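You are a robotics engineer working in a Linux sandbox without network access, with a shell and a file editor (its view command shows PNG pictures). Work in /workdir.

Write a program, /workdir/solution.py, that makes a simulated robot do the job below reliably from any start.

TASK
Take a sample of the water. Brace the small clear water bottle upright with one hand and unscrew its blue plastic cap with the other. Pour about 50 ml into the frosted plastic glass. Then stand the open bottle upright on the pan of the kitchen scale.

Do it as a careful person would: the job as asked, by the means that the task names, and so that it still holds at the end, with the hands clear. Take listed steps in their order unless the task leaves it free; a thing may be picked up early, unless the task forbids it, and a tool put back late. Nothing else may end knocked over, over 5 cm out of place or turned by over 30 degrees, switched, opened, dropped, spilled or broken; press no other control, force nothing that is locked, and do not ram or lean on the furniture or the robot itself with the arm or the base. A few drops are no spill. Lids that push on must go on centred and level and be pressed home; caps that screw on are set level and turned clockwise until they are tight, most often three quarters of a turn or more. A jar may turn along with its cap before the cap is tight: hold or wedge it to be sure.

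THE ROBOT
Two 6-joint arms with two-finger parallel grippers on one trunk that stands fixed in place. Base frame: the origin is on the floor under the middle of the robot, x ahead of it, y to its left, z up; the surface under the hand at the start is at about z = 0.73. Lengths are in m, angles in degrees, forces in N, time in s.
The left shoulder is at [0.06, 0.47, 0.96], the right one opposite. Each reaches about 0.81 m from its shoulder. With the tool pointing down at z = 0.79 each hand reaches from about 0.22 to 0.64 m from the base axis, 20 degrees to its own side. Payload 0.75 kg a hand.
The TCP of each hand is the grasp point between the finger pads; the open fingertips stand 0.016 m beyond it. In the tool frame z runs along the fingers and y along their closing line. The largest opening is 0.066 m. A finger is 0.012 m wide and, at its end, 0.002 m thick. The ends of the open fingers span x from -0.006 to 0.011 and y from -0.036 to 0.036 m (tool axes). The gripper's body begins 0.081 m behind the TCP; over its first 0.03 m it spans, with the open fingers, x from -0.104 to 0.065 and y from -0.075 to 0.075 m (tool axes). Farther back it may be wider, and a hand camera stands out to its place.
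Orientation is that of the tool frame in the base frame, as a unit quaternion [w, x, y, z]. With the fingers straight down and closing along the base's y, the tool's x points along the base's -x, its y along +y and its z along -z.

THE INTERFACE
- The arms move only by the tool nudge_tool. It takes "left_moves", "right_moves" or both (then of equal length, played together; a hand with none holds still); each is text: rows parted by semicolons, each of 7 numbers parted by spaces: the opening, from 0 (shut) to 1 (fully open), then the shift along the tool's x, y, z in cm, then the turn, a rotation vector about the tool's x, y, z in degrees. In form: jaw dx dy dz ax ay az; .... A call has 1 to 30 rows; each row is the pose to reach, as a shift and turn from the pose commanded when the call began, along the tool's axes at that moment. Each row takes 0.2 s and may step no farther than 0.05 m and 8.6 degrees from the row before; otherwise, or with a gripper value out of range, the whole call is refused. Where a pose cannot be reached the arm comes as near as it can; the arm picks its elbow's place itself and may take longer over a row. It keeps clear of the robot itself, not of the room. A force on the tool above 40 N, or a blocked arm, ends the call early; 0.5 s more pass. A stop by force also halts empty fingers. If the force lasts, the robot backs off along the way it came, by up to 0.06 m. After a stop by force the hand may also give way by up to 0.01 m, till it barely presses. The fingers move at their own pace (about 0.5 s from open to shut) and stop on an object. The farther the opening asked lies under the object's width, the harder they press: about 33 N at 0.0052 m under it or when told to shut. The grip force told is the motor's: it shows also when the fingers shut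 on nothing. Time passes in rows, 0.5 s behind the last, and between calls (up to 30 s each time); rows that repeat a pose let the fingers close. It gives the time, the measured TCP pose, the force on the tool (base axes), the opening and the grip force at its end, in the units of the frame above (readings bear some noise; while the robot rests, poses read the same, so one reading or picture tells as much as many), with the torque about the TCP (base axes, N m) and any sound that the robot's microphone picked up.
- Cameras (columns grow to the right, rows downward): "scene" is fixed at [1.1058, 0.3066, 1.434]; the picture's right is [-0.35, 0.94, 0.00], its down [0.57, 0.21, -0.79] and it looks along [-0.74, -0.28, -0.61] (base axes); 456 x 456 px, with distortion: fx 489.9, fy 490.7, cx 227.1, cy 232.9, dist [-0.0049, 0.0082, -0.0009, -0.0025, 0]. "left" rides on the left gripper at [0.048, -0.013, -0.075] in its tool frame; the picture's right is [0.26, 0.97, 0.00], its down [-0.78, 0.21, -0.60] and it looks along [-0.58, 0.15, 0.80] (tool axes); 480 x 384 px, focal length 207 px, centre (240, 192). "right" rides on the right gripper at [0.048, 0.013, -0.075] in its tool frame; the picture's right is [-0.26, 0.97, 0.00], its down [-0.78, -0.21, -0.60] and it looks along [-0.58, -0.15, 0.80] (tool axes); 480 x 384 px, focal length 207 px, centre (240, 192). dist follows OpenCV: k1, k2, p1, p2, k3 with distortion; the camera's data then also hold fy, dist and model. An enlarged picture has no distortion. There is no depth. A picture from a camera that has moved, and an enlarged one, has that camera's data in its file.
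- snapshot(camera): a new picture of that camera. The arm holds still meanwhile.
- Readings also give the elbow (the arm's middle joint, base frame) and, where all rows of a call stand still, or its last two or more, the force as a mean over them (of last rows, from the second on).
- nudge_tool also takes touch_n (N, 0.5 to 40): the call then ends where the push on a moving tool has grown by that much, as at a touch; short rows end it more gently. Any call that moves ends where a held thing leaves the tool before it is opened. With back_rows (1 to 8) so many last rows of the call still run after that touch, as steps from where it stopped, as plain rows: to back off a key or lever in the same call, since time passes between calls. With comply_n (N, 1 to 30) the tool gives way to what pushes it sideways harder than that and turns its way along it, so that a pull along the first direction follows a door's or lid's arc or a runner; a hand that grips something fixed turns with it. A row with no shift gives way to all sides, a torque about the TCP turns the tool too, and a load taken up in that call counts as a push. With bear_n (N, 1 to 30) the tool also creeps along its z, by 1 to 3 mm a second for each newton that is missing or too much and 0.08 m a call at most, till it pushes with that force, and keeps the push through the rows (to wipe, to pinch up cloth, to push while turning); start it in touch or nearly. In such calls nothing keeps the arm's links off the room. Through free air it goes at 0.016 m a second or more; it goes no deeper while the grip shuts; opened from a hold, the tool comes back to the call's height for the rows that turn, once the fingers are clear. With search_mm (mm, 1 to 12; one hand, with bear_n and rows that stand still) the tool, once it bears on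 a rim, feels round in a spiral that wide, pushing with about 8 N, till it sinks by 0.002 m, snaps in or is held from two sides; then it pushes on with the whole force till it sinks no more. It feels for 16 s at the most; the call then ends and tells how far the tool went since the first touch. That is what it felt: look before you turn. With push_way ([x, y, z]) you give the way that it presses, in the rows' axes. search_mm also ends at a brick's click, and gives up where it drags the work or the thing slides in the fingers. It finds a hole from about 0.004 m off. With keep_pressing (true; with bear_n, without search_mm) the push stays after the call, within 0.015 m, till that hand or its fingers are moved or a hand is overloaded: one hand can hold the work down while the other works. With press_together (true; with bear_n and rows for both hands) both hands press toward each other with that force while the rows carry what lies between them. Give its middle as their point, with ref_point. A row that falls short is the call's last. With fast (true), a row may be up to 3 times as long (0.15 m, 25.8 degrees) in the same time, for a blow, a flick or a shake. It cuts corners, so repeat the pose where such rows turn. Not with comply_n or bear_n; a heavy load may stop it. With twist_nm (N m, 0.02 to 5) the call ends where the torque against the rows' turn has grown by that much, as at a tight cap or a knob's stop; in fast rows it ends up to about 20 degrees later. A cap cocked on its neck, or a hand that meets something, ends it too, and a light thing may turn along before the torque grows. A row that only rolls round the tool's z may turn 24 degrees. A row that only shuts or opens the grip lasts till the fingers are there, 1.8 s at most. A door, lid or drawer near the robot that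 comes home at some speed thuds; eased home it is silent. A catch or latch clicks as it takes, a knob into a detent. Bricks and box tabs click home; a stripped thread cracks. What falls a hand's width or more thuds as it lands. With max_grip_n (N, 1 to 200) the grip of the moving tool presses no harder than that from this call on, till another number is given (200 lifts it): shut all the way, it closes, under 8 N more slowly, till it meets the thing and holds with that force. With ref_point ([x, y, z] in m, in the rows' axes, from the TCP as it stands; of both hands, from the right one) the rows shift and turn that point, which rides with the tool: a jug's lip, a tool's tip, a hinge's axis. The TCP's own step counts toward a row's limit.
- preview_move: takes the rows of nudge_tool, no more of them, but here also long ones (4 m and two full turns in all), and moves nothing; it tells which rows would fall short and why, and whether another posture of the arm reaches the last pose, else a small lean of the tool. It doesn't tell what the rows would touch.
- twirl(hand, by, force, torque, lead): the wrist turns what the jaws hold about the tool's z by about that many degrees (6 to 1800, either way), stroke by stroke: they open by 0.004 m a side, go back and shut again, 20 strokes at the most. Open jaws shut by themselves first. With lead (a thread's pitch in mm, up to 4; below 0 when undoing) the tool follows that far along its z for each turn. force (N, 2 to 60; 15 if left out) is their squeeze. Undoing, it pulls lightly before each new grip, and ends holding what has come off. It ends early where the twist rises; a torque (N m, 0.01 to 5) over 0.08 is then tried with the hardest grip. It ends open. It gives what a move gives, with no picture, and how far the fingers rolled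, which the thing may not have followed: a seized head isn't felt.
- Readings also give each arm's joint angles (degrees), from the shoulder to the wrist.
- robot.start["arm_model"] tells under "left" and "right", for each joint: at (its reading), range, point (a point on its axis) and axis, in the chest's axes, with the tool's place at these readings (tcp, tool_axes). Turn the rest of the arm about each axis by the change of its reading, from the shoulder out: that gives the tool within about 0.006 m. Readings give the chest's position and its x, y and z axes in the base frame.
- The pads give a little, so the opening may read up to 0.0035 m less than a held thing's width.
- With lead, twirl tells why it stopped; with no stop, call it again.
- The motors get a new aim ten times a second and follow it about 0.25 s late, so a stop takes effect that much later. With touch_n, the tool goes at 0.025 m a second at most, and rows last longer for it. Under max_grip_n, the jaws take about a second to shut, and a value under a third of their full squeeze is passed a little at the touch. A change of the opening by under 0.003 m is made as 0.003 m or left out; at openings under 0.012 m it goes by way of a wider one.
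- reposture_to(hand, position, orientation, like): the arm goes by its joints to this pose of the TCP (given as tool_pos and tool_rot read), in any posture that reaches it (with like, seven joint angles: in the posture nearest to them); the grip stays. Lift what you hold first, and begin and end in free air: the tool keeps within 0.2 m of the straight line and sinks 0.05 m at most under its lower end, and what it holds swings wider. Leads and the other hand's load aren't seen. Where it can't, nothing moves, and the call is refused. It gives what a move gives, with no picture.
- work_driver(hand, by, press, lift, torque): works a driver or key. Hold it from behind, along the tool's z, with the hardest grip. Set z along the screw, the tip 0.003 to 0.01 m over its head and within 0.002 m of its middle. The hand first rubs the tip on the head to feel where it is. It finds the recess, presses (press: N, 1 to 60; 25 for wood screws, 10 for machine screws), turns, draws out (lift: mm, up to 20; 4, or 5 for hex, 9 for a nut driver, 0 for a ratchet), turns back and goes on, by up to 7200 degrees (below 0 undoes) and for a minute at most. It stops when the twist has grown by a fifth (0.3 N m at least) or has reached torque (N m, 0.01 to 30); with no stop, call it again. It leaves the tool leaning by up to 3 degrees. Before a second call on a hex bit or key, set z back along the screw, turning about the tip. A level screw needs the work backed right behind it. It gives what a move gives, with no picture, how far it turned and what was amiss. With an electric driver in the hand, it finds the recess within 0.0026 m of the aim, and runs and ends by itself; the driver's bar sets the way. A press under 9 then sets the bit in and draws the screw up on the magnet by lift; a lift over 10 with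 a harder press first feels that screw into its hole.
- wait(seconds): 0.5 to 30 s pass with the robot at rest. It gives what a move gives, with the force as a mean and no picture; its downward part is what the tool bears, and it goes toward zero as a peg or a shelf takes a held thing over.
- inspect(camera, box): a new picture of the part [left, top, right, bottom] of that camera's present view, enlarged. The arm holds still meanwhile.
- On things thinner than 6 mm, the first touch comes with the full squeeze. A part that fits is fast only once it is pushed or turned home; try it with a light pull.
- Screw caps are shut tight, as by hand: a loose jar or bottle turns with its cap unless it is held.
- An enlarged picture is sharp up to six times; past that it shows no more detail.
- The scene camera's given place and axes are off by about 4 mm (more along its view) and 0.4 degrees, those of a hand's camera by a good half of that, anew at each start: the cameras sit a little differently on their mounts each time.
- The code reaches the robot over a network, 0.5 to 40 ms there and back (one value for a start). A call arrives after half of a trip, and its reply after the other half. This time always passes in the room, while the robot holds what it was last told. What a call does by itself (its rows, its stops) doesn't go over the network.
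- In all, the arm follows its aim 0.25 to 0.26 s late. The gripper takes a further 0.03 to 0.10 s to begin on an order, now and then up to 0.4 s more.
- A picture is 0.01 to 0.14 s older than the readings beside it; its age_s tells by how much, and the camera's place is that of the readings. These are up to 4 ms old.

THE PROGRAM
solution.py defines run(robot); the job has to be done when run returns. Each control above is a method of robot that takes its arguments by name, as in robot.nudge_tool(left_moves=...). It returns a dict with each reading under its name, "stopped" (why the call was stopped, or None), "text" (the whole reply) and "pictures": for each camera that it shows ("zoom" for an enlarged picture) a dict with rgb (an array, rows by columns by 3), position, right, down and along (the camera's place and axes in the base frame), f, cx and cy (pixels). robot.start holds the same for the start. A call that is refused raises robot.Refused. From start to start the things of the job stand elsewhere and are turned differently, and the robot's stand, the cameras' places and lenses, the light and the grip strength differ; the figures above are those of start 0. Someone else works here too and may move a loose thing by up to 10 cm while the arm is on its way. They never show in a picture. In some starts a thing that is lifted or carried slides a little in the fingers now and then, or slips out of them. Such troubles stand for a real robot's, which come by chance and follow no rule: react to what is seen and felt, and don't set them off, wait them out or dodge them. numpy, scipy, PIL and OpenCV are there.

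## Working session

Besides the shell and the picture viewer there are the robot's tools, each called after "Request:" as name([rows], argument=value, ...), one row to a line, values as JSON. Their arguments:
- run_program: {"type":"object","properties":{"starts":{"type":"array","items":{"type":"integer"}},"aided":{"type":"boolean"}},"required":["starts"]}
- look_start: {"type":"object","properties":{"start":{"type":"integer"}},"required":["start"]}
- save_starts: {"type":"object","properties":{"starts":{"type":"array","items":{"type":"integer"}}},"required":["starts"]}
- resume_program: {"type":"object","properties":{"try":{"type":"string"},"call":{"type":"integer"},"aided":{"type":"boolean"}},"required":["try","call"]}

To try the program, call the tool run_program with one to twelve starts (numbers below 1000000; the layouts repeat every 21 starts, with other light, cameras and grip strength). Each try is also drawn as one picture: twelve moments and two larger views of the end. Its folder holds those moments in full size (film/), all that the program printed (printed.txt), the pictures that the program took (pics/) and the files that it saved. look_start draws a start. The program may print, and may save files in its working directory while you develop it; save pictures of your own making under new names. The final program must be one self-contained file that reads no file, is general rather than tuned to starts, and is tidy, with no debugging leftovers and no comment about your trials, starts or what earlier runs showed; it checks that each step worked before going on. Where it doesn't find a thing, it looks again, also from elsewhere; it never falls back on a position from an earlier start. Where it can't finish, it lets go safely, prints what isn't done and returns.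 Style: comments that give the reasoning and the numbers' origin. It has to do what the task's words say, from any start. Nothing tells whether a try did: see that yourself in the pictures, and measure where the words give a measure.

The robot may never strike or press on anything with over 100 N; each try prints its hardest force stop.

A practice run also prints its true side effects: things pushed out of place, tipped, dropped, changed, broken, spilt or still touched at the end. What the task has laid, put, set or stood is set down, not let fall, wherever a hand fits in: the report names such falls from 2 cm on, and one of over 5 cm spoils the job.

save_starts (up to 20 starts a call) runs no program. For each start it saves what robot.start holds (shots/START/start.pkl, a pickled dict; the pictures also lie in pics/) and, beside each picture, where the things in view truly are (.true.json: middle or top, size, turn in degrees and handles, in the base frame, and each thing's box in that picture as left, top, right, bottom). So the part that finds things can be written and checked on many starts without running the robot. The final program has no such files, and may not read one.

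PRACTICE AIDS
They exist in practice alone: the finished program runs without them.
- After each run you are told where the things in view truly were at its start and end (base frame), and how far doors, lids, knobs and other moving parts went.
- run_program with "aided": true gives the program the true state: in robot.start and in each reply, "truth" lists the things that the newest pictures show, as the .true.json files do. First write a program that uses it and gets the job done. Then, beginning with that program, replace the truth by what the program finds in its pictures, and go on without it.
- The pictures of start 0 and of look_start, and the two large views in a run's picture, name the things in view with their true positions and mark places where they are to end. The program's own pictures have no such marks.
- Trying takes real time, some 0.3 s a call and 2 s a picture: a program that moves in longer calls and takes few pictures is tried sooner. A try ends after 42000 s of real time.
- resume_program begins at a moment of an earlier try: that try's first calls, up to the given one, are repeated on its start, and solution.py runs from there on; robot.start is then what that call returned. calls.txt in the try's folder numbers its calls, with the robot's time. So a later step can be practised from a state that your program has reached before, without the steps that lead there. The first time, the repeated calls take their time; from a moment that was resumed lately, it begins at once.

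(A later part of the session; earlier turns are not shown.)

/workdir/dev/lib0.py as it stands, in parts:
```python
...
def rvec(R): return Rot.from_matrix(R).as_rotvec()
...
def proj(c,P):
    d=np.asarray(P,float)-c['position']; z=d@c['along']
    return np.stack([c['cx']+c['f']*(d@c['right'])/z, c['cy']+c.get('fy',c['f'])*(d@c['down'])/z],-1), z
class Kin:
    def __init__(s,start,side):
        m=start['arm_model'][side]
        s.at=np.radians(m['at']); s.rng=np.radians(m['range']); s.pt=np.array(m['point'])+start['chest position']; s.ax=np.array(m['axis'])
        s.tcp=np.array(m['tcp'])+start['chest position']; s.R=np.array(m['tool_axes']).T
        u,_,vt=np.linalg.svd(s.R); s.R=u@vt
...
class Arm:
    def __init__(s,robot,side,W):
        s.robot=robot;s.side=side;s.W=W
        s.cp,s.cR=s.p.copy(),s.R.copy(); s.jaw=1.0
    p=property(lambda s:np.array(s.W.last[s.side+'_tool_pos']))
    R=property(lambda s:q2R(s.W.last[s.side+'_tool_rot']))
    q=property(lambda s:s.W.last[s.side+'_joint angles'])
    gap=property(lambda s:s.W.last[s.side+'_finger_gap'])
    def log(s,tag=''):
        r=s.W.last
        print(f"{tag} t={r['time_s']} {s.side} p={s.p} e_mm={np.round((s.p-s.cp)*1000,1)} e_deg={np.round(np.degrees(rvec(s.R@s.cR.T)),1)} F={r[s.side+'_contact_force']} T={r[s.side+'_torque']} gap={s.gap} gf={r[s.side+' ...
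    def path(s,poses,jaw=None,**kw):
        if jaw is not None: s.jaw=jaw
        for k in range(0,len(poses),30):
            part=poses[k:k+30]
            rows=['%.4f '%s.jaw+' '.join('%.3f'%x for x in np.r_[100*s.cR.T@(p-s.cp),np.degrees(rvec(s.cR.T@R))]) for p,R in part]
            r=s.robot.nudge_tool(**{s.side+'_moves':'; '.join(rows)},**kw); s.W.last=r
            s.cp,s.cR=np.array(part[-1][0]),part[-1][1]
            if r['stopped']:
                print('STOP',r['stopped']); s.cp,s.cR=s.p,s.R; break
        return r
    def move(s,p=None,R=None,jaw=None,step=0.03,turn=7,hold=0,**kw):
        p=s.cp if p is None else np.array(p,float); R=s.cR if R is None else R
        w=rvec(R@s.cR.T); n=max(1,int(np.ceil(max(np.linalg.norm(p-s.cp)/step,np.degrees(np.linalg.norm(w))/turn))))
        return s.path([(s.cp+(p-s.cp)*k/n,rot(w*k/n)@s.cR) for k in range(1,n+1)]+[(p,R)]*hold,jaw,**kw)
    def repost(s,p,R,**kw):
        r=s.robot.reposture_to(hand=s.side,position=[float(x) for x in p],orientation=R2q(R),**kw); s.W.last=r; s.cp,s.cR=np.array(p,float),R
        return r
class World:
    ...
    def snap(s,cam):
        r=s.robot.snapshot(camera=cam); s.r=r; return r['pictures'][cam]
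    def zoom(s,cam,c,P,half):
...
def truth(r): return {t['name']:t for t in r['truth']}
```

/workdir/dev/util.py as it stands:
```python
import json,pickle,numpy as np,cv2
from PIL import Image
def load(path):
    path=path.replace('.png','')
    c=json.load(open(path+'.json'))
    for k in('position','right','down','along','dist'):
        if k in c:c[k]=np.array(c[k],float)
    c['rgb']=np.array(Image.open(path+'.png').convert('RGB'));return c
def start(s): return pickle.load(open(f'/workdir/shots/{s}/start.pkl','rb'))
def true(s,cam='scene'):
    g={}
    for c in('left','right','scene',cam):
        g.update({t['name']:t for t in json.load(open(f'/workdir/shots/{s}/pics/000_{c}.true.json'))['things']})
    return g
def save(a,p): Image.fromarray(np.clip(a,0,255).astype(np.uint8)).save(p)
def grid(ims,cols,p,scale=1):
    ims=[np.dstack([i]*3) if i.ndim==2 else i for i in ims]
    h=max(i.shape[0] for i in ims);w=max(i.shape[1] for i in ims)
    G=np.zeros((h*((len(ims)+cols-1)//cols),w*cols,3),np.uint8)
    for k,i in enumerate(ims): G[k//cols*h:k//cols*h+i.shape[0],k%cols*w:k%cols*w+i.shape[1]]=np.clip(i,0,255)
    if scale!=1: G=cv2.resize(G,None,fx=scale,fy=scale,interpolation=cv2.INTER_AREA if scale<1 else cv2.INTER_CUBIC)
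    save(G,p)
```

View /workdir/dev/v.png

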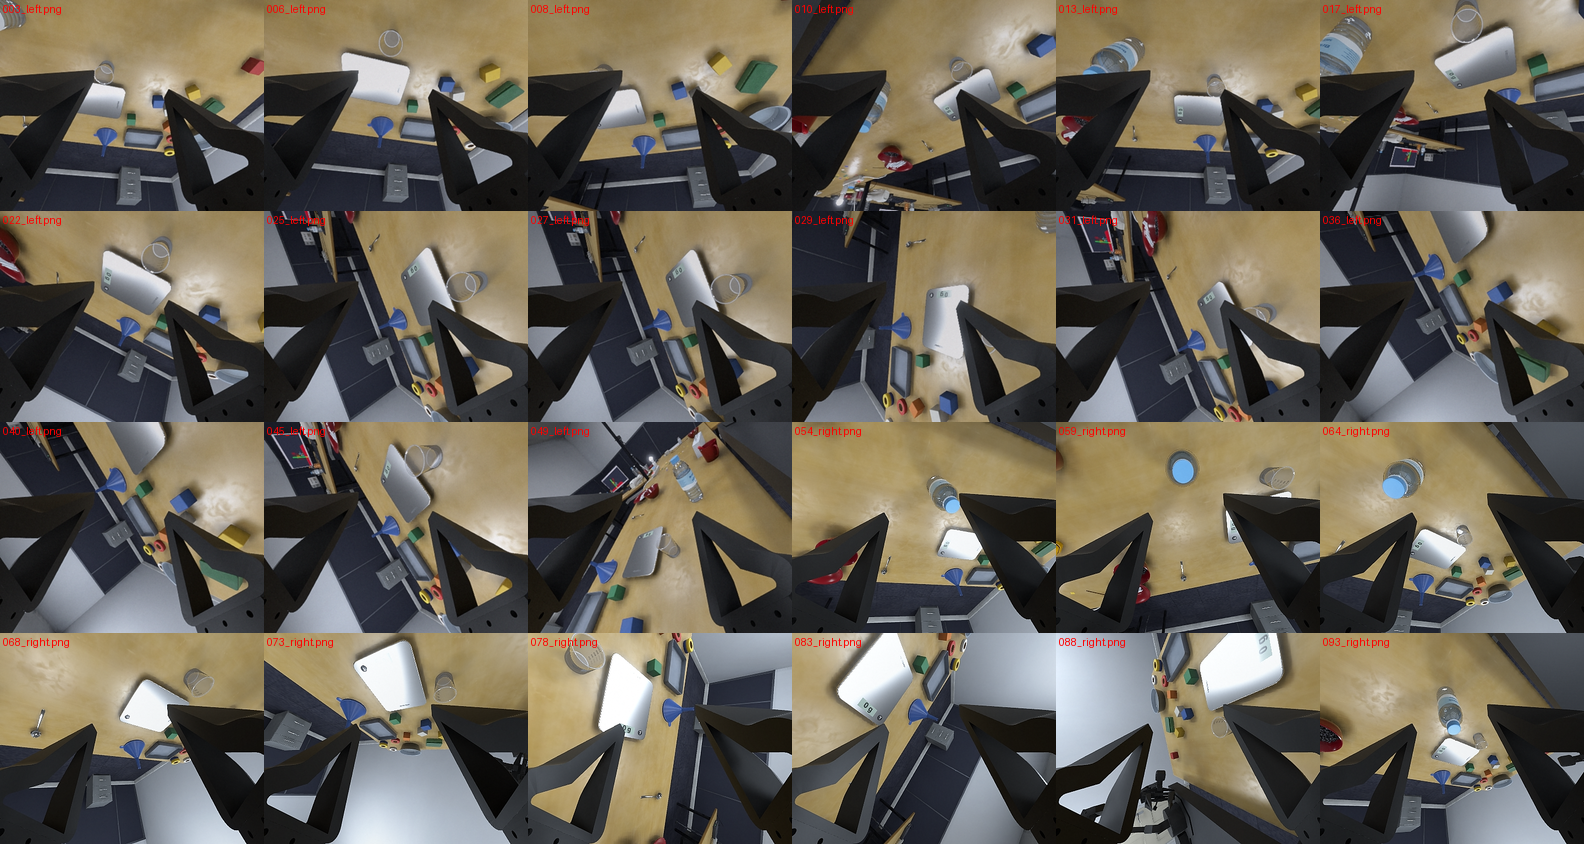

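```bash
cd /workdir; cat > dev/t4.py <<'E'
import sys; sys.path.insert(0,'/workdir/dev')
from util import *; from lib0 import *
from scipy.optimize import least_squares
np.set_printoptions(suppress=True,precision=2,linewidth=200)
th=np.linspace(0,2*np.pi,24,endpoint=False); circ=np.c_[np.cos(th),np.sin(th),0*th]
def cube(x,y,yaw):
    v=np.array([[a,b,c] for a in(-1,1) for b in(-1,1) for c in(-1,1)])*0.0195
    return v@rot([0,0,np.radians(yaw)]).T+[x,y,.75]
B=np.array([.37,-.118,.918])
LM={'blue':(cube(.555,.345,-78),(106,122,110,40)),'green':(cube(.68,.262,0),(55,85,80,35)),'red':(cube(.35,.6,0),(172,188,120,50)),
 'cap':(np.vstack([B+.015*circ+[0,0,.0075],B+.015*circ-[0,0,.008]]),(97,108,100,100))}
def hullc(uv):
    m=cv2.moments(cv2.convexHull(np.float32(uv))); return np.array([m['m10'],m['m01']])/max(m['m00'],1e-6),m['m00']
def blobs(rgb,t):
    h=cv2.cvtColor(cv2.GaussianBlur(rgb,(0,0),.7),cv2.COLOR_RGB2HSV).astype(int)
    H=np.where(h[...,0]<9,h[...,0]+180,h[...,0])
    m=np.uint8((H>=t[0])&(H<=t[1])&(h[...,1]>t[2])&(h[...,2]>t[3]))
    m=cv2.morphologyEx(m,cv2.MORPH_OPEN,np.ones((3,3)))
    n,l,st,ce=cv2.connectedComponentsWithStats(m); return [(ce[k]+.5,st[k,4]) for k in range(1,n) if st[k,4]>25 and st[k,0]>0 and st[k,1]>0 and st[k,0]+st[k,2]<480 and st[k,1]+st[k,3]<384]
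def grav(K,q):
    p,R,J,P=K.fk(q,True); A=J[3:].T
    ms=[((P[1]+P[3])/2,.8,3),((P[3]+P[5])/2,.6,4),(P[5],.2,5),(p-R[:,2]*.11-R[:,0]*.01,.7,7)]
    return np.array([sum(m*9.81*np.cross(c-P[i],[0,0,-1])@A[i] for c,m,n in ms if i<n) for i in range(7)])
for run in sys.argv[1:]:
  st,data=pickle.load(open(f'runs/{run}/cal.pkl','rb'))
  for side in('left','right'):
    K=Kin(st,side); D=[d for d in data if d[0]==side]
    bl=[{k:blobs(d[4]['rgb'],LM[k][1]) for k in LM} for d in D]
    G=[grav(K,np.radians(d[1])) for d in D]
    def cam(i,x):
        d=D[i]; q=np.radians(d[1]); p0,R0=K.fk(q)
        dq=np.radians(x[:7]+x[7:14]*G[i]+x[26:33]*np.tanh(G[i]/.03)+x[33:40]*(q-K.at)+x[40:47]*np.sin(q)+x[47:54]*np.cos(q))
        p1,R1=K.fk(q+dq)
        Rb=rot(np.radians(x[14:17])); p1=Rb@(p1-K.pt[0])+K.pt[0]+x[17:20]/1000; R1=Rb@R1
        p1=p1+R1@x[23:26]/1000; R1=R1@rot(np.radians(x[20:23]))
        M=R1@R0.T; c=dict(d[4]); c['position']=p1+M@(c['position']-p0)
        for k in('right','down','along'): c[k]=M@c[k]
        return c
    def match(x,gate,tol):
        ms=[]
        for i in range(len(D)):
            c=cam(i,x)
            for k in LM:
                uv,z=proj(c,LM[k][0])
                if z.min()<.03 or not bl[i][k]: continue
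                u,a=hullc(uv); cand=[b for b in bl[i][k] if abs(np.log(b[1]/a))<tol]
                if not cand: continue
                b=min(cand,key=lambda b:np.linalg.norm(b[0]-u))
                if np.linalg.norm(b[0]-u)<gate: ms.append((i,k,b[0]))
        return ms
    def fit(x0,sig,ms,fs):
        idx=np.nonzero(sig)[0]
        def res(v):
            x=np.zeros(54);x[idx]=v; cs=[cam(i,x) for i in range(len(D))]
            return np.concatenate([(hullc(proj(cs[i],LM[k][0])[0])[0]-u) for i,k,u in ms]+[v/sig[idx]])
        r=least_squares(res,x0[idx]+.013,loss='soft_l1',f_scale=fs,diff_step=None,jac=lambda v:np.array([(res(v+.03*e)-res(v-.03*e))/.06 for e in np.eye(len(v))]).T,max_nfev=12); x=np.zeros(54);x[idx]=r.x
        e=np.linalg.norm(r.fun[:2*len(ms)].reshape(-1,2),axis=1); return x,e
    j=np.array([1,1,0,1,1,1,1.]); s0=np.zeros(54); s0[:7]=3*j; s0[20:23]=.25; s0[23:26]=2.3
    x=np.zeros(54)
    for gate in(60,25,12): ms=match(x,gate,.4 if gate>20 else .25); x,e=fit(x,s0,ms,gate/10)
    print(run,side,len(ms),'offsets',x[:7],'cam',x[20:26],'med %.2f rms %.2f'%(np.median(e),np.sqrt((e**2).mean())))
    for name,sl,v in(('compl',slice(7,14),2*j),('base',slice(14,20),[1,1,1,5,5,5]),('tool',slice(20,26),[3,3,3,5,5,5]),('backlash',slice(26,33),j),('gain',slice(33,40),2*j),('sincos',slice(40,54),np.r_[j,j]*2)):
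        s=s0.copy(); s[sl]=v; y,e=fit(x,s,ms,1.2); print('   ',name,y[:7],y[sl],'med %.2f rms %.2f'%(np.median(e),np.sqrt((e**2).mean())))
E
time python3 dev/t4.py 005_start8 005_start29 005_start50
```

```text
005_start8 left 21 offsets [ 1.48 -0.82  0.    0.66 -2.63 -2.1  -0.98] cam [ 0.27 -0.06  0.01 -1.98  1.77 -0.62] med 0.85 rms 1.11
    compl [ 1.48 -1.41  0.    1.04 -2.53 -2.27 -1.18] [ 0.    0.1   0.   -0.08  0.56  0.4   0.72] med 0.59 rms 1.05
    base [ 1.41 -0.42  0.   -0.02 -2.72 -2.43 -0.97] [ 0.18 -0.   -0.15 -6.23  4.48 -1.09] med 0.31 rms 0.38
    tool [ 1.51 -0.83  0.    0.64 -2.67 -2.03 -0.55] [ 0.54 -0.06  0.54 -1.56  3.18 -0.92] med 0.73 rms 1.08
    backlash [ 1.44 -0.94  0.    0.64 -2.62 -2.21 -1.14] [-0.   -0.1   0.    0.11  0.11  0.16  0.53] med 0.77 rms 0.95
    gain [ 1.92 -1.32  0.    1.5  -2.57 -2.78 -1.13] [ 1.    0.37  0.   -0.33  0.52 -0.22  0.23] med 0.31 rms 0.55
    sincos [ 0.68 -0.95  0.    0.91 -2.8  -2.4  -1.32] [ 1.13  0.43  0.    0.62  0.88 -0.33  0.27  0.11 -0.58  0.    0.14  0.33 -0.17 -0.3 ] med 0.32 rms 0.50
005_start8 right 18 offsets [-1.76 -0.34  0.   -0.5   5.64  1.3  -1.47] cam [-0.31  0.07 -0.01  1.51 -0.42  0.7 ] med 0.89 rms 1.05
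    compl [-1.75 -1.67  0.    0.85  5.59  0.93 -1.49] [-0.    0.18  0.   -0.27 -1.66 -0.01 -0.29] med 0.64 rms 0.89
    base [-1.56  0.3   0.   -1.22  5.74  1.41 -1.57] [ 0.4   0.36 -0.16 -0.45 -3.76 -0.28] med 0.23 rms 0.26
    tool [-1.77 -0.36  0.   -0.45  5.66  1.26 -0.74] [-0.38  0.08 -0.74  1.48 -0.71  0.91] med 0.78 rms 1.04
    backlash [-1.74 -0.25  0.   -0.41  5.55  1.17 -1.46] [ 0.   -0.03  0.   -0.05 -0.18 -0.05 -0.2 ] med 0.74 rms 0.98
    gain [-1.77 -0.62  0.    0.01  5.67  0.84 -1.49] [ 0.31  0.17  0.   -0.43  0.85 -0.17  0.07] med 0.64 rms 0.93
    sincos [-0.84 -0.29  0.    0.18  4.66  1.29 -0.93] [-0.39  0.03  0.   -0.38  0.99 -0.31  0.39 -1.   -0.25  0.    0.33  0.99 -0.03 -0.69] med 0.64 rms 0.79
005_start29 left 19 offsets [ 1.47 -1.04  0.    1.09 -2.66 -2.39 -1.23] cam [ 0.2  -0.03  0.01 -1.   -0.14  1.66] med 1.07 rms 1.51
    compl [ 1.56 -2.79  0.    3.38 -2.66 -2.44 -1.38] [ 0.    0.32  0.   -0.65  1.2   0.65 -0.36] med 0.59 rms 1.10
    base [ 0.94  0.15  0.   -0.65 -3.09 -2.38 -1.62] [ -0.08   0.43  -0.1  -10.63   0.67   0.02] med 0.37 rms 1.01
    tool [ 1.48 -1.18  0.    1.21 -2.71 -2.4  -0.61] [ 0.35 -0.05  0.62 -1.09  0.49  2.09] med 0.98 rms 1.49
    backlash [ 1.49 -1.28  0.    1.11 -2.68 -2.4  -1.41] [-0.   -0.13  0.    0.12  0.46  0.19 -0.23] med 0.92 rms 1.34
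    gain [ 1.79 -0.52  0.    0.86 -2.73 -2.42 -1.25] [ 0.66  2.09  0.    0.44  0.17  0.06 -0.08] med 0.88 rms 1.18
    sincos [ 1.88 -1.2   0.    0.35 -2.54 -1.61 -0.99] [ 0.61  2.87  0.    0.51  0.48 -0.47 -0.34 -0.69 -0.19  0.   -1.08 -0.26 -0.7  -0.06] med 0.68 rms 1.10
005_start29 right 7 offsets [-1.81 -1.03  0.    0.19  5.34  0.94 -1.39] cam [-0.51 -0.09 -0.01  1.83  1.16  1.41] med 0.36 rms 0.56
    compl [-1.37 -0.29  0.    1.8   4.68  1.6  -0.94] [ 0.   -0.02  0.   -0.68 -1.47 -1.01 -0.  ] med 0.34 rms 0.44
    base [-1.46 -0.29  0.   -0.71  5.29  1.34 -1.24] [ 0.47  0.31 -0.15 -0.36 -2.14 -1.13] med 0.19 rms 0.27
    tool [-1.33 -0.52  0.   -0.58  4.55  1.55 -0.38] [-0.42 -1.26 -0.38  3.71  1.56  1.94] med 0.15 rms 0.18
    backlash [-1.84 -0.95  0.    0.2   5.38  0.81 -1.42] [-0.   -0.1   0.    0.02  0.04  0.15 -0.02] med 0.32 rms 0.56
    gain [-1.08 -1.01  0.    0.21  4.38  0.89 -0.16] [ 0.43  0.11  0.   -0.57  2.34  0.48  0.6 ] med 0.18 rms 0.21
    sincos [-0.84 -0.62  0.    0.14  3.49  0.62 -0.47] [ 0.06  0.09  0.   -0.26  2.48  0.3   0.54 -0.54 -0.36  0.    0.48  0.87 -0.47 -0.3 ] med 0.18 rms 0.21
005_start50 left 21 offsets [ 1.43 -1.01  0.    0.8  -2.45 -2.26 -0.77] cam [ 0.27  0.21  0.   -1.97  3.17  1.37] med 0.83 rms 0.93
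    compl [ 1.31 -1.59  0.    1.57 -2.33 -2.37 -1.2 ] [ 0.    0.17  0.   -0.25  1.07 -0.22 -0.17] med 0.65 rms 0.80
    base [ 1.31 -0.56  0.    0.01 -2.78 -2.38 -0.95] [-0.    0.23 -0.14 -7.11  3.07 -0.24] med 0.45 rms 0.61
    tool [ 1.45 -1.03  0.    0.77 -2.44 -2.2  -0.41] [ 0.53  0.44  0.41 -2.76  4.54  0.26] med 0.67 rms 0.84
    backlash [ 1.41 -0.84  0.    0.85 -2.47 -2.3  -0.78] [ 0.   -0.09  0.   -0.09  0.11  0.02 -0.08] med 0.84 rms 0.93
    gain [ 1.61 -0.92  0.    0.79 -2.35 -2.26 -1.14] [0.67 1.52 0.   0.35 0.33 0.17 0.04] med 0.52 rms 0.64
    sincos [ 0.93 -0.75  0.    0.99 -2.35 -2.44 -1.25] [ 0.61  1.02  0.    0.11  0.8   0.02  0.14  0.09 -0.62  0.   -0.18  0.11 -0.21 -0.07] med 0.36 rms 0.54
005_start50 right 5 offsets [-1.73 -1.63  0.    0.42  5.19  0.96 -2.22] cam [ 0.    0.02 -0.01  1.23 -0.03  0.4 ] med 0.34 rms 0.37
    compl [-1.7  -0.11  0.    0.38  5.2   0.2  -2.34] [ 0.   -0.25  0.    0.27  0.36 -0.44 -0.  ] med 0.31 rms 0.33
    base [-1.56 -1.03  0.    0.21  5.36  0.9  -2.12] [ 0.26  0.07 -0.16 -0.31 -1.2  -0.3 ] med 0.33 rms 0.34
    tool [-1.6  -1.74  0.    0.27  4.96  1.06 -1.13] [ 0.18 -0.11 -1.13  1.91  0.37  0.64] med 0.31 rms 0.35
    backlash [-1.78 -1.48  0.    0.3   5.25  1.16 -2.26] [-0.   -0.15  0.    0.03  0.22  0.08 -0.01] med 0.15 rms 0.20
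    gain [-1.71 -1.62  0.    0.68  5.2   0.7  -1.44] [ 0.01 -0.18  0.   -0.14 -0.02  0.06  0.91] med 0.29 rms 0.30
    sincos [-1.2  -1.2   0.    0.6   3.86  0.44 -1.6 ] [-0.38 -0.21  0.    0.19 -0.02  0.15  0.35 -0.34 -0.47  0.    0.17  1.34 -0.05 -0.68] med 0.32 rms 0.33
real	0m59.868s
user	0m59.796s
sys	0m0.238s
```

Request:
run_program(starts=[0,4,13], aided=true)

```text
start 0: the program ran to its end; ended at 102 s after 81 calls; force stops 0; side effects: none; picture: runs/006_start0/film.png
truly, at the start (base frame, m): still water bottle middle [0.479, -0.165, 0.826], turned -103.0 degrees; frosted plastic glass middle [0.501, 0.269, 0.763], turned -34.0 degrees; kitchen scale pan top [0.66, 0.118, 0.748], turned 0.0 degrees; bottle cap middle [0.479, -0.165, 0.918], turned -103.0 degrees; plastic spoon middle [0.317, -0.446, 0.785], turned -149.0 degrees; large plastic mug middle [0.301, -0.44, 0.773], turned 120.0 degrees; kitchen scale middle [0.66, 0.1, 0.739], turned 0.0 degrees; wooden cube middle [0.605, 0.345, 0.75], turned -78.0 degrees
truly, at the end (base frame, m): still water bottle middle [0.479, -0.165, 0.826], turned -103.0 degrees; frosted plastic glass middle [0.501, 0.269, 0.763], turned -34.0 degrees; kitchen scale pan top [0.66, 0.118, 0.748], turned 0.0 degrees; bottle cap middle [0.479, -0.165, 0.918], turned -103.0 degrees; plastic spoon middle [0.317, -0.446, 0.785], turned -149.0 degrees; large plastic mug middle [0.301, -0.44, 0.773], turned 120.0 degrees; plastic bowl middle [0.744, -0.424, 0.761], turned -90.0 degrees; kitchen scale tare button middle [0.715, 0.014, 0.749], slid to -0.0 (shut 0.0, open 0.002)
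truly, parts that move: kitchen scale tare button slides from 0 (shut) to 2 (open) mm: -0 at the start, -0 to -0 on the way, -0 at the end

start 4: the program ran to its end; ended at 99 s after 81 calls; force stops 0; side effects: none; picture: runs/006_start4/film.png
truly, at the start (base frame, m): still water bottle middle [0.422, -0.141, 0.826], turned -63.0 degrees; frosted plastic glass middle [0.452, 0.172, 0.763], turned 83.0 degrees; kitchen scale pan top [0.61, 0.068, 0.748], turned 0.0 degrees; bottle cap middle [0.422, -0.141, 0.918], turned -63.0 degrees; wooden cube middle [0.555, 0.295, 0.75], turned -78.0 degrees; kitchen scale middle [0.61, 0.05, 0.739], turned 0.0 degrees; plastic spoon middle [0.267, -0.496, 0.785], turned -149.0 degrees; large plastic mug middle [0.251, -0.49, 0.773], turned 120.0 degrees; wooden cube middle [0.585, 0.355, 0.75], turned -63.0 degrees
truly, at the end (base frame, m): still water bottle middle [0.422, -0.141, 0.826], turned -63.0 degrees; frosted plastic glass middle [0.452, 0.172, 0.763], turned 83.0 degrees; kitchen scale pan top [0.61, 0.068, 0.748], turned 0.0 degrees; bottle cap middle [0.422, -0.141, 0.918], turned -63.0 degrees; wooden cube middle [0.485, 0.41, 0.75], turned -49.0 degrees; kitchen scale tare button middle [0.665, -0.036, 0.749], slid to -0.0 (shut 0.0, open 0.002); wooden cube middle [0.555, 0.295, 0.75], turned -78.0 degrees; plastic bowl middle [0.694, -0.474, 0.761], turned -90.0 degrees; plastic spoon middle [0.267, -0.496, 0.785], turned -149.0 degrees; wooden cube middle [0.585, 0.355, 0.75], turned -63.0 degrees; kitchen scale middle [0.61, 0.05, 0.739], turned 0.0 degrees; large plastic mug middle [0.251, -0.49, 0.773], turned 120.0 degrees
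truly, parts that move: kitchen scale tare button slides from 0 (shut) to 2 (open) mm: -0 at the start, -0 to -0 on the way, -0 at the end

start 13: the program ran to its end; ended at 96 s after 81 calls; force stops 0; side effects: none; picture: runs/006_start13/film.png
truly, at the start (base frame, m): still water bottle middle [0.466, -0.17, 0.826], turned 96.0 degrees; frosted plastic glass middle [0.419, 0.054, 0.763], turned 137.0 degrees; kitchen scale pan top [0.61, 0.068, 0.748], turned 0.0 degrees; bottle cap middle [0.466, -0.17, 0.918], turned 96.0 degrees; plastic spoon middle [0.267, -0.496, 0.785], turned -149.0 degrees; large plastic mug middle [0.251, -0.49, 0.773], turned 120.0 degrees
truly, at the end (base frame, m): still water bottle middle [0.466, -0.17, 0.826], turned 96.0 degrees; frosted plastic glass middle [0.419, 0.054, 0.763], turned 137.0 degrees; kitchen scale pan top [0.61, 0.068, 0.748], turned 0.0 degrees; bottle cap middle [0.466, -0.17, 0.918], turned 96.0 degrees; wooden cube middle [0.485, 0.41, 0.75], turned -49.0 degrees; kitchen scale tare button middle [0.665, -0.036, 0.749], slid to -0.0 (shut 0.0, open 0.002); wooden cube middle [0.555, 0.295, 0.75], turned -78.0 degrees; plastic bowl middle [0.694, -0.474, 0.761], turned -90.0 degrees; plastic spoon middle [0.267, -0.496, 0.785], turned -149.0 degrees; wooden cube middle [0.585, 0.355, 0.75], turned -63.0 degrees; kitchen scale middle [0.61, 0.05, 0.739], turned 0.0 degrees; large plastic mug middle [0.251, -0.49, 0.773], turned 120.0 degrees; teaspoon middle [0.81, -0.29, 0.737], turned -10.0 degrees
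truly, parts that move: kitchen scale tare button slides from 0 (shut) to 2 (open) mm: -0 at the start, -0 to -0 on the way, -0 at the end
```

```bash
cd /workdir; python3 - <<'E'
s=open('dev/t4.py').read()
s=s.replace("  st,data=pickle.load(open(f'runs/{run}/cal.pkl','rb'))\n","""  st,data=pickle.load(open(f'runs/{run}/cal.pkl','rb'))
  g=truth(st); o=np.array(g['kitchen scale pan']['top'])-[.61,.118,.748]; B=np.array(g['still water bottle']['centre'])+[0,0,.092]
  LM={'blue':(cube(.555,.345,-78)+o,(106,122,110,40)),'green':(cube(.68,.262,0)+o,(55,90,60,30)),'red':(cube(.35,.6,0)+o,(172,188,120,50)),
   'cap':(np.vstack([B+.015*circ+[0,0,.0075],B+.015*circ-[0,0,.008]]),(97,108,100,100))}
""")
s=s.replace("s0[20:23]=.25;","s0[14:20]=[.5,.5,.2,5,5,5]; s0[20:23]=.25;")
s=s.replace("for gate in(60,25,12): ms=match(x,gate,.4 if gate>20 else .25)","for gate in(60,25,10,5): ms=match(x,gate,.4 if gate>20 else .3)")
s=s.replace("'cam',x[20:26]","'base',x[14:20],'cam',x[20:26]")
s=s.replace("(('compl',slice(7,14),2*j),('base',slice(14,20),[1,1,1,5,5,5]),('tool',slice(20,26),[3,3,3,5,5,5]),('backlash',slice(26,33),j),('gain',slice(33,40),2*j),('sincos',slice(40,54),np.r_[j,j]*2))","(('compl',slice(7,14),2*j),('backlash',slice(26,33),j))")
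open('dev/t4.py','w').write(s)
E
python3 dev/t4.py 005_start8 005_start29 005_start50 006_start0 006_start4 006_start13 > dev/cal.txt; grep offsets dev/cal.txt | sort -k2,2 -s; grep -v offsets dev/cal.txt | sed 's/\[[^]]*\]//' 
```

```text
005_start8 left 28 offsets [ 1.54 -0.03  0.   -0.33 -2.82 -2.39 -1.07] base [ 0.03  0.12 -0.   -7.25  4.42 -0.15] cam [-0.02  0.01  0.01 -2.84  0.93  0.18] med 0.29 rms 0.49
005_start29 left 31 offsets [ 1.23 -0.59  0.   -0.28 -3.08 -2.37 -1.49] base [ 0.18  0.8  -0.   -8.63  0.76  0.02] cam [0.06 0.21 0.01 0.02 0.17 0.67] med 0.52 rms 1.03
005_start50 left 33 offsets [ 1.41  0.28  0.   -0.52 -2.9  -2.31 -1.02] base [-0.12  0.09 -0.   -8.6   2.66  0.07] cam [ 0.02  0.41  0.01 -2.75  1.57  0.49] med 0.40 rms 0.67
006_start0 left 19 offsets [-0.3   0.58  0.    0.05  0.58  0.5  -0.72] base [ 0.   -0.07  0.    3.69 -0.93  0.81] cam [ 0.02 -0.03  0.   -1.61  0.79  0.27] med 0.30 rms 0.36
006_start4 left 36 offsets [-1.   -0.05  0.   -0.32  2.92  0.78 -1.2 ] base [-0.08  0.29  0.    2.11  1.01  0.1 ] cam [-0.04  0.01  0.01  0.65 -0.51  0.28] med 0.28 rms 0.37
006_start13 left 34 offsets [-0.59 -0.01  0.    0.55  1.73 -0.7  -2.36] base [ 0.06 -0.04  0.    1.77  0.05  1.65] cam [ 0.03  0.09  0.01  3.89 -1.44 -1.8 ] med 0.22 rms 0.32
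005_start8 right 35 offsets [-1.64  0.25  0.   -1.11  5.83  1.32 -1.54] base [ 0.3   0.34 -0.    0.38 -4.8   1.05] cam [ 0.02  0.3  -0.01  0.24  1.7   1.29] med 0.24 rms 0.30
005_start29 right 16 offsets [-1.74 -0.43  0.   -0.26  5.67  1.12 -1.42] base [ 0.38  0.46 -0.01  0.69 -2.26 -0.07] cam [-0.04 -0.04 -0.01  1.38  2.07 -0.72] med 0.19 rms 0.29
005_start50 right 7 offsets [-1.61 -0.41  0.   -0.04  5.84  0.98 -1.81] base [ 0.39  0.27 -0.    1.26 -3.47 -0.37] cam [ 0.01 -0.03 -0.01 -0.04 -0.42 -0.02] med 0.26 rms 0.33
006_start0 right 11 offsets [ 0.89 -0.29  0.    1.36 -2.41 -0.49  0.15] base [ 0.05  0.02  0.    0.17 -0.15  0.15] cam [ 0.01 -0.    0.    2.84 -0.21 -1.15] med 0.36 rms 0.43
006_start4 right 28 offsets [-0.53 -0.03  0.   -0.16  1.98  0.8   0.24] base [ 0.18  0.28 -0.    1.2  -1.41  2.53] cam [-0.1  -0.25  0.   -1.21  0.49 -2.54] med 0.22 rms 0.28
006_start13 right 24 offsets [ 0.28 -0.06  0.    0.25 -0.15 -1.7  -0.59] base [ 0.07  0.08  0.   -1.25 -1.69  1.02] cam [-0.08 -0.09 -0.   -0.66  0.16 -1.53] med 0.20 rms 0.29
    compl  [ 0.   -0.03  0.   -0.    0.22  0.16 -0.04] med 0.28 rms 0.48
    backlash  [ 0.   -0.02  0.    0.05 -0.   -0.08  0.03] med 0.30 rms 0.49
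    compl  [-0.    0.01  0.   -0.   -0.26 -0.48  0.06] med 0.22 rms 0.27
    backlash  [-0.    0.02  0.   -0.11  0.   -0.    0.04] med 0.25 rms 0.30
    compl  [ 0.    0.06  0.   -0.47  0.88  0.52  0.51] med 0.69 rms 0.81
    backlash  [-0.   -0.06  0.   -0.02  0.13  0.07  0.09] med 0.63 rms 0.96
    compl  [-0.    0.04  0.   -0.18  0.11  0.43 -0.02] med 0.21 rms 0.28
    backlash  [ 0.   -0.04  0.   -0.03  0.06  0.22  0.05] med 0.23 rms 0.29
    compl  [ 0.    0.    0.   -0.05  0.64  0.28  0.07] med 0.42 rms 0.66
    backlash  [-0.    0.04  0.   -0.04  0.07  0.2  -0.04] med 0.41 rms 0.67
    compl  [-0.   -0.17  0.   -0.05  0.14  0.25 -0.  ] med 0.33 rms 0.36
    backlash  [ 0.   -0.06  0.    0.    0.03 -0.03  0.  ] med 0.33 rms 0.34
    compl  [ 0.   -0.03  0.   -0.12 -0.43 -0.19  0.2 ] med 0.22 rms 0.29
    backlash  [-0.    0.06  0.    0.    0.02 -0.04  0.08] med 0.28 rms 0.31
    compl  [ 0.   -0.06  0.    0.23  0.08  0.69  0.19] med 0.29 rms 0.33
    backlash  [-0.   -0.03  0.    0.11 -0.04  0.11  0.29] med 0.37 rms 0.38
    compl  [-0.   -0.03  0.    0.03 -0.7  -0.1   0.1 ] med 0.24 rms 0.33
    backlash  [-0.    0.    0.    0.04 -0.13 -0.05  0.04] med 0.25 rms 0.33
    compl  [ 0.    0.04  0.   -0.04  0.19  0.36  0.14] med 0.24 rms 0.29
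    backlash  [ 0.   -0.    0.   -0.01  0.01  0.12  0.07] med 0.25 rms 0.29
    compl  [ 0.    0.01  0.    0.02 -0.48  0.04 -0.03] med 0.26 rms 0.31
    backlash  [ 0.   -0.    0.    0.02 -0.06  0.01 -0.02] med 0.23 rms 0.31
    compl  [ 0.    0.05  0.   -0.06  0.11  0.24  0.19] med 0.21 rms 0.27
    backlash  [ 0.   -0.01  0.    0.02  0.02 -0.07  0.09] med 0.19 rms 0.28
```

```bash
cd /workdir; cat > dev/t5.py <<'E'
import sys; sys.path.insert(0,'/workdir/dev')
from util import *; from lib0 import *
np.set_printoptions(suppress=True,precision=2,linewidth=200)
for run in ['005_start8','005_start29','006_start0','006_start4','006_start13']:
  st,data=pickle.load(open(f'runs/{run}/cal.pkl','rb'))
  for side in('left','right'):
    K=Kin(st,side); D=[d for d in data if d[0]==side]; U=[];S=[];E=[]; prev=K.at
    for d in D:
        q=np.radians(d[1]); p,R=K.fk(q); E.append(np.r_[(p-d[2])*1000,np.degrees(rvec(R@d[3].T))])
        qc,e=K.ik(d[5],d[6],q); U.append(np.degrees(qc-q)); S.append(np.degrees(qc-prev)); prev=qc
    U=np.array(U);S=np.array(S)
    hi=np.array([np.median(U[S[:,j]>3,j]) if j!=2 else 0 for j in range(7)]); lo=np.array([np.median(U[S[:,j]<-3,j]) if j!=2 else 0 for j in range(7)])
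    sd=np.array([np.median(np.abs(U[S[:,j]>3,j]-hi[j])) if j!=2 else 0 for j in range(7)])
    print(run,side,'band',(hi-lo)/2,'mid',(hi+lo)/2,'mad',sd,'fkerr',np.abs(E).max(0))
print(Kin(st,'left').pt)
E
python3 dev/t5.py
```

```text
005_start8 left band [ 0.77  2.    0.    0.78 39.89  0.53  0.31] mid [  5.91   0.64   0.    -0.18 -26.08   0.12   0.35] mad [ 6.38  1.74  0.    2.23 28.57 21.67 10.88] fkerr [0.48 0.49 0.78 0.14 0.14 0.16]
005_start8 right band [0.09 0.95 0.   0.6  0.23 0.21 0.25] mid [ 0.11 -0.26  0.   -0.2   0.16 -0.07  0.05] mad [0.07 0.11 0.   0.31 0.   0.25 0.31] fkerr [0.52 0.46 0.65 0.15 0.13 0.07]
005_start29 left band [ 2.33  1.16  0.    0.25 -9.5   0.31  1.18] mid [  2.3    0.62   0.     0.26 -32.36  -0.27   0.94] mad [ 3.18  1.25  0.    0.43 25.98  9.22  2.86] fkerr [0.41 0.59 0.63 0.12 0.14 0.11]
005_start29 right band [-0.03  0.87  0.    0.23  0.09  0.29  0.11] mid [ 0.14 -0.48  0.    0.1  -0.08 -0.21  0.22] mad [0.   0.11 0.   0.27 0.   0.13 0.15] fkerr [0.55 0.46 0.83 0.09 0.11 0.1 ]
006_start0 left band [ 0.23  1.45  0.   -6.68 28.22  4.57  8.26] mid [ -0.02   0.36   0.     7.16  -1.83 -14.     8.23] mad [ 6.13  1.    0.    0.39 16.55 16.86 23.77] fkerr [0.7  0.47 0.94 0.16 0.14 0.1 ]
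006_start0 right band [0.07 0.8  0.   0.4  0.29 0.29 0.07] mid [-0.07 -0.42  0.    0.12  0.41 -0.18 -0.22] mad [0.09 0.08 0.   0.11 0.   0.13 0.17] fkerr [0.6  0.61 0.71 0.17 0.12 0.09]
006_start4 left band [ 1.06  1.86  0.    0.37 43.13  0.41  1.29] mid [  5.69   0.68   0.     0.09 -31.6   -0.05   0.96] mad [ 6.61  1.83  0.    1.99 31.89 21.67  2.04] fkerr [0.51 0.64 0.6  0.1  0.12 0.11]
006_start4 right band [0.11 0.74 0.   0.45 0.18 0.44 0.31] mid [ 0.09 -0.32  0.    0.01 -0.2  -0.07  0.12] mad [0.01 0.03 0.   0.23 0.   0.23 0.21] fkerr [0.69 0.53 0.97 0.11 0.14 0.14]
006_start13 left band [ 1.04  1.82  0.    0.62 40.14  0.46  0.4 ] mid [  5.99   0.66   0.    -0.28 -28.03   0.39   0.31] mad [ 6.88  1.8   0.    2.14 22.01 21.55 11.83] fkerr [0.58 0.42 0.79 0.11 0.16 0.1 ]
006_start13 right band [0.12 0.98 0.   0.15 0.33 0.02 0.11] mid [-0.02 -0.64  0.    0.04  0.45 -0.19 -0.  ] mad [0.12 0.02 0.   0.11 0.   0.11 0.19] fkerr [0.62 0.46 0.8  0.11 0.14 0.11]
[[0.06 0.47 0.91]
 [0.06 0.47 0.96]
 [0.06 0.47 0.96]
 [0.14 0.33 1.22]
 [0.23 0.16 1.27]
 [0.28 0.07 1.29]
 [0.28 0.07 1.19]]
```

```bash
cd /workdir; head -c 1500 runs/005_start8/printed.txt; python3 - <<'E'
import sys; sys.path.insert(0,'/workdir/dev')
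from util import *; from lib0 import *
np.set_printoptions(suppress=True,precision=1,linewidth=200)
st,data=pickle.load(open(f'runs/005_start8/cal.pkl','rb'))
for d in data[:22]: print(d[1],(d[2]-d[5])*1000,np.degrees(rvec(d[3]@d[6].T)))
E
```

```text
[42.6, 8.2, 0.0, 83.3, 0.5, 89.6, 42.8] [ 1.9 -0.9 -9.1] [0.3 1.1 0.2]
[39.1, 30.8, 0.0, 50.7, 0.6, 98.2, 39.4] [-1.1  1.3  2.1] [-0.7  0.   0.2]
[26.2, 6.4, 0.0, 95.2, 0.6, 79.7, 6.1] [ 1.9 -0.9 -8.3] [ 0.   1.4 -0. ]
[53.6, 19.0, 0.0, 71.4, 0.3, 89.0, 3.9] [-0.3  2.1  2.5] [-0.7 -0.1  0.4]
[56.9, 29.0, 0.0, 55.3, 0.3, 95.1, 46.7] [0.9 2.4 3.5] [-0.6 -0.1 -0.2]
[51.8, 24.3, 0.0, 69.7, 0.2, 87.4, 71.7] [  1.3  -1.6 -11.6] [0.9 1.  0. ]
[42.0, 11.4, 0.0, 96.0, -0.8, 49.3, 2.4] [  0.8  -1.5 -10.2] [0.8 1.3 0.2]
[41.9, 10.9, 0.0, 96.6, -0.5, 48.9, -48.0] [ -0.8  -0.7 -10.1] [ 0.5  1.4 -0.1]
[41.8, 10.9, 0.0, 96.5, -0.4, 48.9, 51.8] [-0.2 -0.4 -9.1] [ 0.5  1.2 -0.2]
[42.0, 2.6, 0.0, 121.1, -22.9, 3.2, 104.4] [ 2.   0.  -8.2] [ 0.7  1.5 -0.2]
[42.2, 2.6, 0.0, 121.4, -33.0, 2.3, 115.1] [21.3 48.3 -7.7] [16.4  6.3  0.2]
[44.0, 11.4, 0.0, 107.1, -26.5, 6.4, 139.5] [ 19.9  48.2 -13.4] [15.4  5.1  0.4]
[48.2, 3.6, 0.0, 117.2, 27.8, 6.6, 54.1] [ 22.9  43.4 -17. ] [16.4  5.6  0.2]
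[22.5, -7.7, 0.0, 139.9, -10.2, -9.9, 116.5] [16.1 57.9 37.1] [15.6  5.8 -0. ]
[22.8, -8.2, 0.0, 137.2, -53.8, -0.7, 120.9] [13.1 61.  32.3] [-1.7 10.5 10.8]
[22.7, -8.2, 0.0, 137.1, -62.6, -0.8, 125.9] [13.6 61.  33.1] [-46.3  16.9  37.1]
[22.6, -8.2, 0.0, 137.1, -63.6, -0.9, 125.6] [13.9 61.2 33.4] [-89.6  50.8  73.5]
[22.7, -8.3, 0.0, 137.0, -63.9, -0.8, 125.1] [13.8 61.1 33.4] [-137.4   57.    82.7]
[21.6, -4.7, 0.0, 136.5, -84.1, -20.0, 140.7] [-40.2 -41.1  24.3] [-138.1   56.5   81.5]
[13.7, 1.8, 0.0, 138.5, -67.1, -42.0, 175.1] [-34.8 -42.7  25.9] [-96.7  30.9  31.1]
[-1.2, 7.8, 0.0, 149.2, -74.9, -80.4, 152.5] [-38.9 -44.3  12.2] [-96.6  31.3  31.3]
[-32.9, 25.6, 0.0, 153.9, -119.5, -100.3, 110.0] [ -72.6  -25.5 -110.2] [-96.9  31.7  31.3]
```

```bash
cd /workdir; cat > dev/lib1.py <<'E'
import numpy as np, cv2
from scipy.spatial.transform import Rotation
UP=np.array([0,0,1.])
def unit(v): v=np.asarray(v,float); return v/np.linalg.norm(v)
def rot(v): return cv2.Rodrigues(np.asarray(v,float))[0]
def rvec(R): return Rotation.from_matrix(R).as_rotvec()
def q2R(q): return Rotation.from_quat([q[1],q[2],q[3],q[0]]).as_matrix()
def R2q(R):
    x,y,z,w=Rotation.from_matrix(R).as_quat(); return [float(w),float(x),float(y),float(z)]
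def frame(az,pitch):
    a,p=np.radians([az,pitch])
    z=np.array([np.cos(a)*np.cos(p),np.sin(a)*np.cos(p),-np.sin(p)])
    y=np.array([-np.sin(a),np.cos(a),0])
    return np.column_stack([np.cross(y,z),y,z])
def proj(c,P):
    d=np.asarray(P,float)-c['position']; z=d@c['along']
    return np.stack([c['cx']+c['f']*(d@c['right'])/z, c['cy']+c.get('fy',c['f'])*(d@c['down'])/z],-1), z
J6=[0,1,3,4,5,6]
class Kin:
    def __init__(s,start,side):
        m=start['arm_model'][side]
        s.at=np.radians(m['at'])[J6]; s.rng=np.radians(m['range'])[J6]; s.pt=np.array(m['point'])[J6]+start['chest position']; s.ax=np.array([unit(m['axis'][j]) for j in J6])
        s.tcp=np.array(m['tcp'])+start['chest position']
        u,_,vt=np.linalg.svd(np.array(m['tool_axes']).T); s.R=u@vt
    def chain(s,q,err=None):
        R=np.eye(3);t=np.zeros(3);A=np.empty((6,3));P=np.empty((6,3))
        if err is not None:
            q=q+err[:6]; R=rot([err[6],err[7],0]); t=s.pt[0]-R@s.pt[0]+err[8:11]
        for i in range(6):
            A[i]=R@s.ax[i];P[i]=R@s.pt[i]+t
            R=R@rot(s.ax[i]*(q[i]-s.at[i])); t=P[i]-R@s.pt[i]
        return R@s.tcp+t,R@s.R,A,P
    def fk(s,q,err=None): return s.chain(q,err)[:2]
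    def ik(s,p,R,q0,err=None,n=60):
        q=np.array(q0,float)
        for _ in range(n):
            pc,Rc,A,P=s.chain(q,err)
            e=np.r_[p-pc,0.2*cv2.Rodrigues(R@Rc.T)[0].ravel()]
            if np.linalg.norm(e)<5e-5: break
            J=np.vstack([np.cross(A,pc-P).T,0.2*A.T])
            dq=J.T@np.linalg.solve(J@J.T+2e-5*np.eye(6),e)
            q=np.clip(q+dq*min(1,0.3/np.abs(dq).max()),s.rng[:,0],s.rng[:,1])
        return q,np.linalg.norm(e)
BAND=np.radians([0.1,0.8,0.4,0.2,0.25,0.15])
class Arm:
    def __init__(s,W,side):
        s.robot=W.robot;s.side=side;s.W=W; s.K=Kin(W.robot.start,side); s.err=np.zeros(17)
        s.cmd=s.read(); s.jaw=1.0; s.aim=s.q; s.lag=np.zeros(6)
    def read(s): return np.array(s.W.last[s.side+'_tool_pos']),q2R(s.W.last[s.side+'_tool_rot'])
    q=property(lambda s:np.radians(s.W.last[s.side+'_joint angles'])[J6])
    gap=property(lambda s:s.W.last[s.side+'_finger_gap'])
    def pose(s): return s.K.fk(s.q,s.err)
    def log(s,tag=''):
        r=s.W.last; p,R=s.pose(); pa,Ra=s.K.fk(s.aim,s.err)
        print(f"{tag} t={r['time_s']} {s.side[0]} p={p} e={np.round((p-pa)*1000,1)} {np.round(np.degrees(rvec(R@Ra.T)),1)} lag={np.round(np.degrees(s.K.ik(*s.cmd,s.q)[0]-s.q),1)} F={r[s.side+'_contact_force']} gap={s.gap} gf={r[s.side+'_finger_force']} q={np.round(np.degrees(s.q))} {r['stopped'] or ''}")
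    def extra(s,r):
        t=[l for l in r['text'].split('\n') if not l.startswith(('time_s','left_','right_','chest','left joints allow','right joints allow'))]
        if t: print('   TEXT',t)
    def play(s,qs,jaw=None,**kw):
        if jaw is not None: s.jaw=jaw
        for k in range(0,len(qs),30):
            part=[s.K.fk(q) for q in qs[k:k+30]]; cp,cR=s.cmd
            rows=['%.4f '%s.jaw+' '.join('%.3f'%x for x in np.r_[100*cR.T@(p-cp),np.degrees(rvec(cR.T@R))]) for p,R in part]
            r=s.robot.nudge_tool(**{s.side+'_moves':'; '.join(rows)},**kw); s.W.last=r; s.cmd=part[-1]; s.extra(r)
            if r['stopped']: s.cmd=s.read(); s.lag[:]=0; s.aim=s.q; break
        return r
    def follow(s,poses,jaw=None,hold=0,**kw):
        qs=[];q=s.aim
        for p,R in poses:
            q,e=s.K.ik(p,R,q,s.err); qs.append(q)
            if e>1e-3: print('IK miss',e,p)
        s.aim=q
        return s.play([x+s.lag for x in qs+[q]*hold],jaw,**kw)
    def move(s,p=None,R=None,jaw=None,step=0.03,turn=6,**kw):
        p0,R0=s.K.fk(s.aim,s.err)
        p=p0 if p is None else np.array(p,float); R=R0 if R is None else R
        w=rvec(R@R0.T); n=max(1,int(np.ceil(max(np.linalg.norm(p-p0)/step,np.degrees(np.linalg.norm(w))/turn))))
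        return s.follow([(p0+(p-p0)*k/n,rot(w*k/n)@R0) for k in range(1,n+1)],jaw,**kw)
    def settle(s,tol=0.0015,n=6):
        for i in range(n):
            p,R=s.pose(); pa,Ra=s.K.fk(s.aim,s.err)
            if np.linalg.norm(p-pa)<tol and np.linalg.norm(rvec(R@Ra.T))<0.012: break
            s.lag=np.clip(s.lag+0.8*(s.aim-s.q),-0.06,0.06); s.play([s.aim+s.lag]*2)
        return i
    def swing(s,p,R,seed):
        q,e=s.K.ik(p,R,seed,s.err); pr,Rr=s.K.fk(q); like=np.insert(np.degrees(q),2,0)
        r=s.robot.reposture_to(hand=s.side,position=[float(x) for x in pr],orientation=R2q(Rr),like=[float(x) for x in like]); s.W.last=r; s.extra(r)
        s.cmd=(pr,Rr); s.aim=q; s.lag[:]=0
        return r
class World:
    def __init__(s,robot):
        s.robot=robot;s.last=robot.start
        s.L=Arm(s,'left');s.R=Arm(s,'right')
    def wait(s,t): s.last=s.robot.wait(seconds=t); return s.last
    def snap(s,cam):
        r=s.robot.snapshot(camera=cam); s.r=r; return r['pictures'][cam]
    def zoom(s,cam,c,P,half):
        uv,z=proj(c,P); h=half*c['f']/z; H,Wd=c['rgb'].shape[:2]
        box=[int(max(0,uv[0]-h)),int(max(0,uv[1]-h)),int(min(Wd,uv[0]+h)),int(min(H,uv[1]+h))]
        r=s.robot.inspect(camera=cam,box=box); s.r=r; return r['pictures']['zoom']
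    def fix(s,A,c):
        p0,R0=A.K.fk(A.q); p1,R1=A.pose(); M=R1@R0.T; c=dict(c); c['position']=p1+M@(c['position']-p0)
        for k in('right','down','along'): c[k]=M@c[k]
        return c
def truth(r): return {t['name']:t for t in r['truth']}
def known8(W):
    W.L.err[:11]=np.r_[np.radians([1.54,-0.03,-0.33,-2.82,-2.39,-1.07,.03,.12]),-.00725,.0044,0]
    W.R.err[:11]=np.r_[np.radians([-1.64,.25,-1.11,5.83,1.32,-1.54,.3,.34]),.0004,-.0048,.001]
def show(r,names=('still water bottle','bottle cap')):
    g=truth(r); print('   TRUE',[(g[n]['centre'],g[n]['yaw'],g[n]['tilt']) for n in names if n in g])
E
cat > solution.py <<'E'
import sys; sys.path.insert(0,'/workdir/dev')
from lib1 import *
def run(robot):
    np.set_printoptions(suppress=True,precision=4,linewidth=250)
    W=World(robot); L,R=W.L,W.R; known8(W)
    g=truth(robot.start); b=np.array(g['bottle cap']['centre'])
    azr=np.degrees(np.arctan2(b[1]+.47,b[0]-.06))
    R.swing(b+[0,0,0.14],frame(azr,90),R.q); R.log('above')
    az=np.degrees(np.arctan2(b[1]-.47,b[0]-.06)); F=frame(az,5)
    P=np.r_[b[:2],0.842]
    L.swing(P-F[:,2]*0.10+[0,0,.04],F,np.radians([62,37,114,0,-52,0])); L.log('L')
    L.move(P-F[:,2]*0.06); L.log('L'); print(L.settle()); L.log('L')
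    W.snap('left')
    L.move(P+F[:,2]*0.005,step=0.01); L.log('in')
    W.snap('left'); show(W.r)
    L.move(jaw=0,hold=5,max_grip_n=25); L.log('grip')
    W.snap('left'); show(W.r)
    R.move(b+[0,0,.04]); print(R.settle()); R.log('above'); W.snap('right')
    R.move(b+[0,0,.008],step=.01); R.log('down');print(R.settle()); R.log('down'); W.snap('right')
    c=W.snap('scene'); W.zoom('scene',c,b-[0,0,.03],.15)
    for k in range(3):
        r=robot.twirl(hand='right',by=-720,force=25,torque=1.5,lead=-2.7); W.last=r; R.extra(r); R.log('twirl'); L.log('L')
        W.snap('right'); show(W.r)
        if R.gap<0.033: break
    W.zoom('scene',c,b-[0,0,.03],.15)
E
```

```text
(no output)
```

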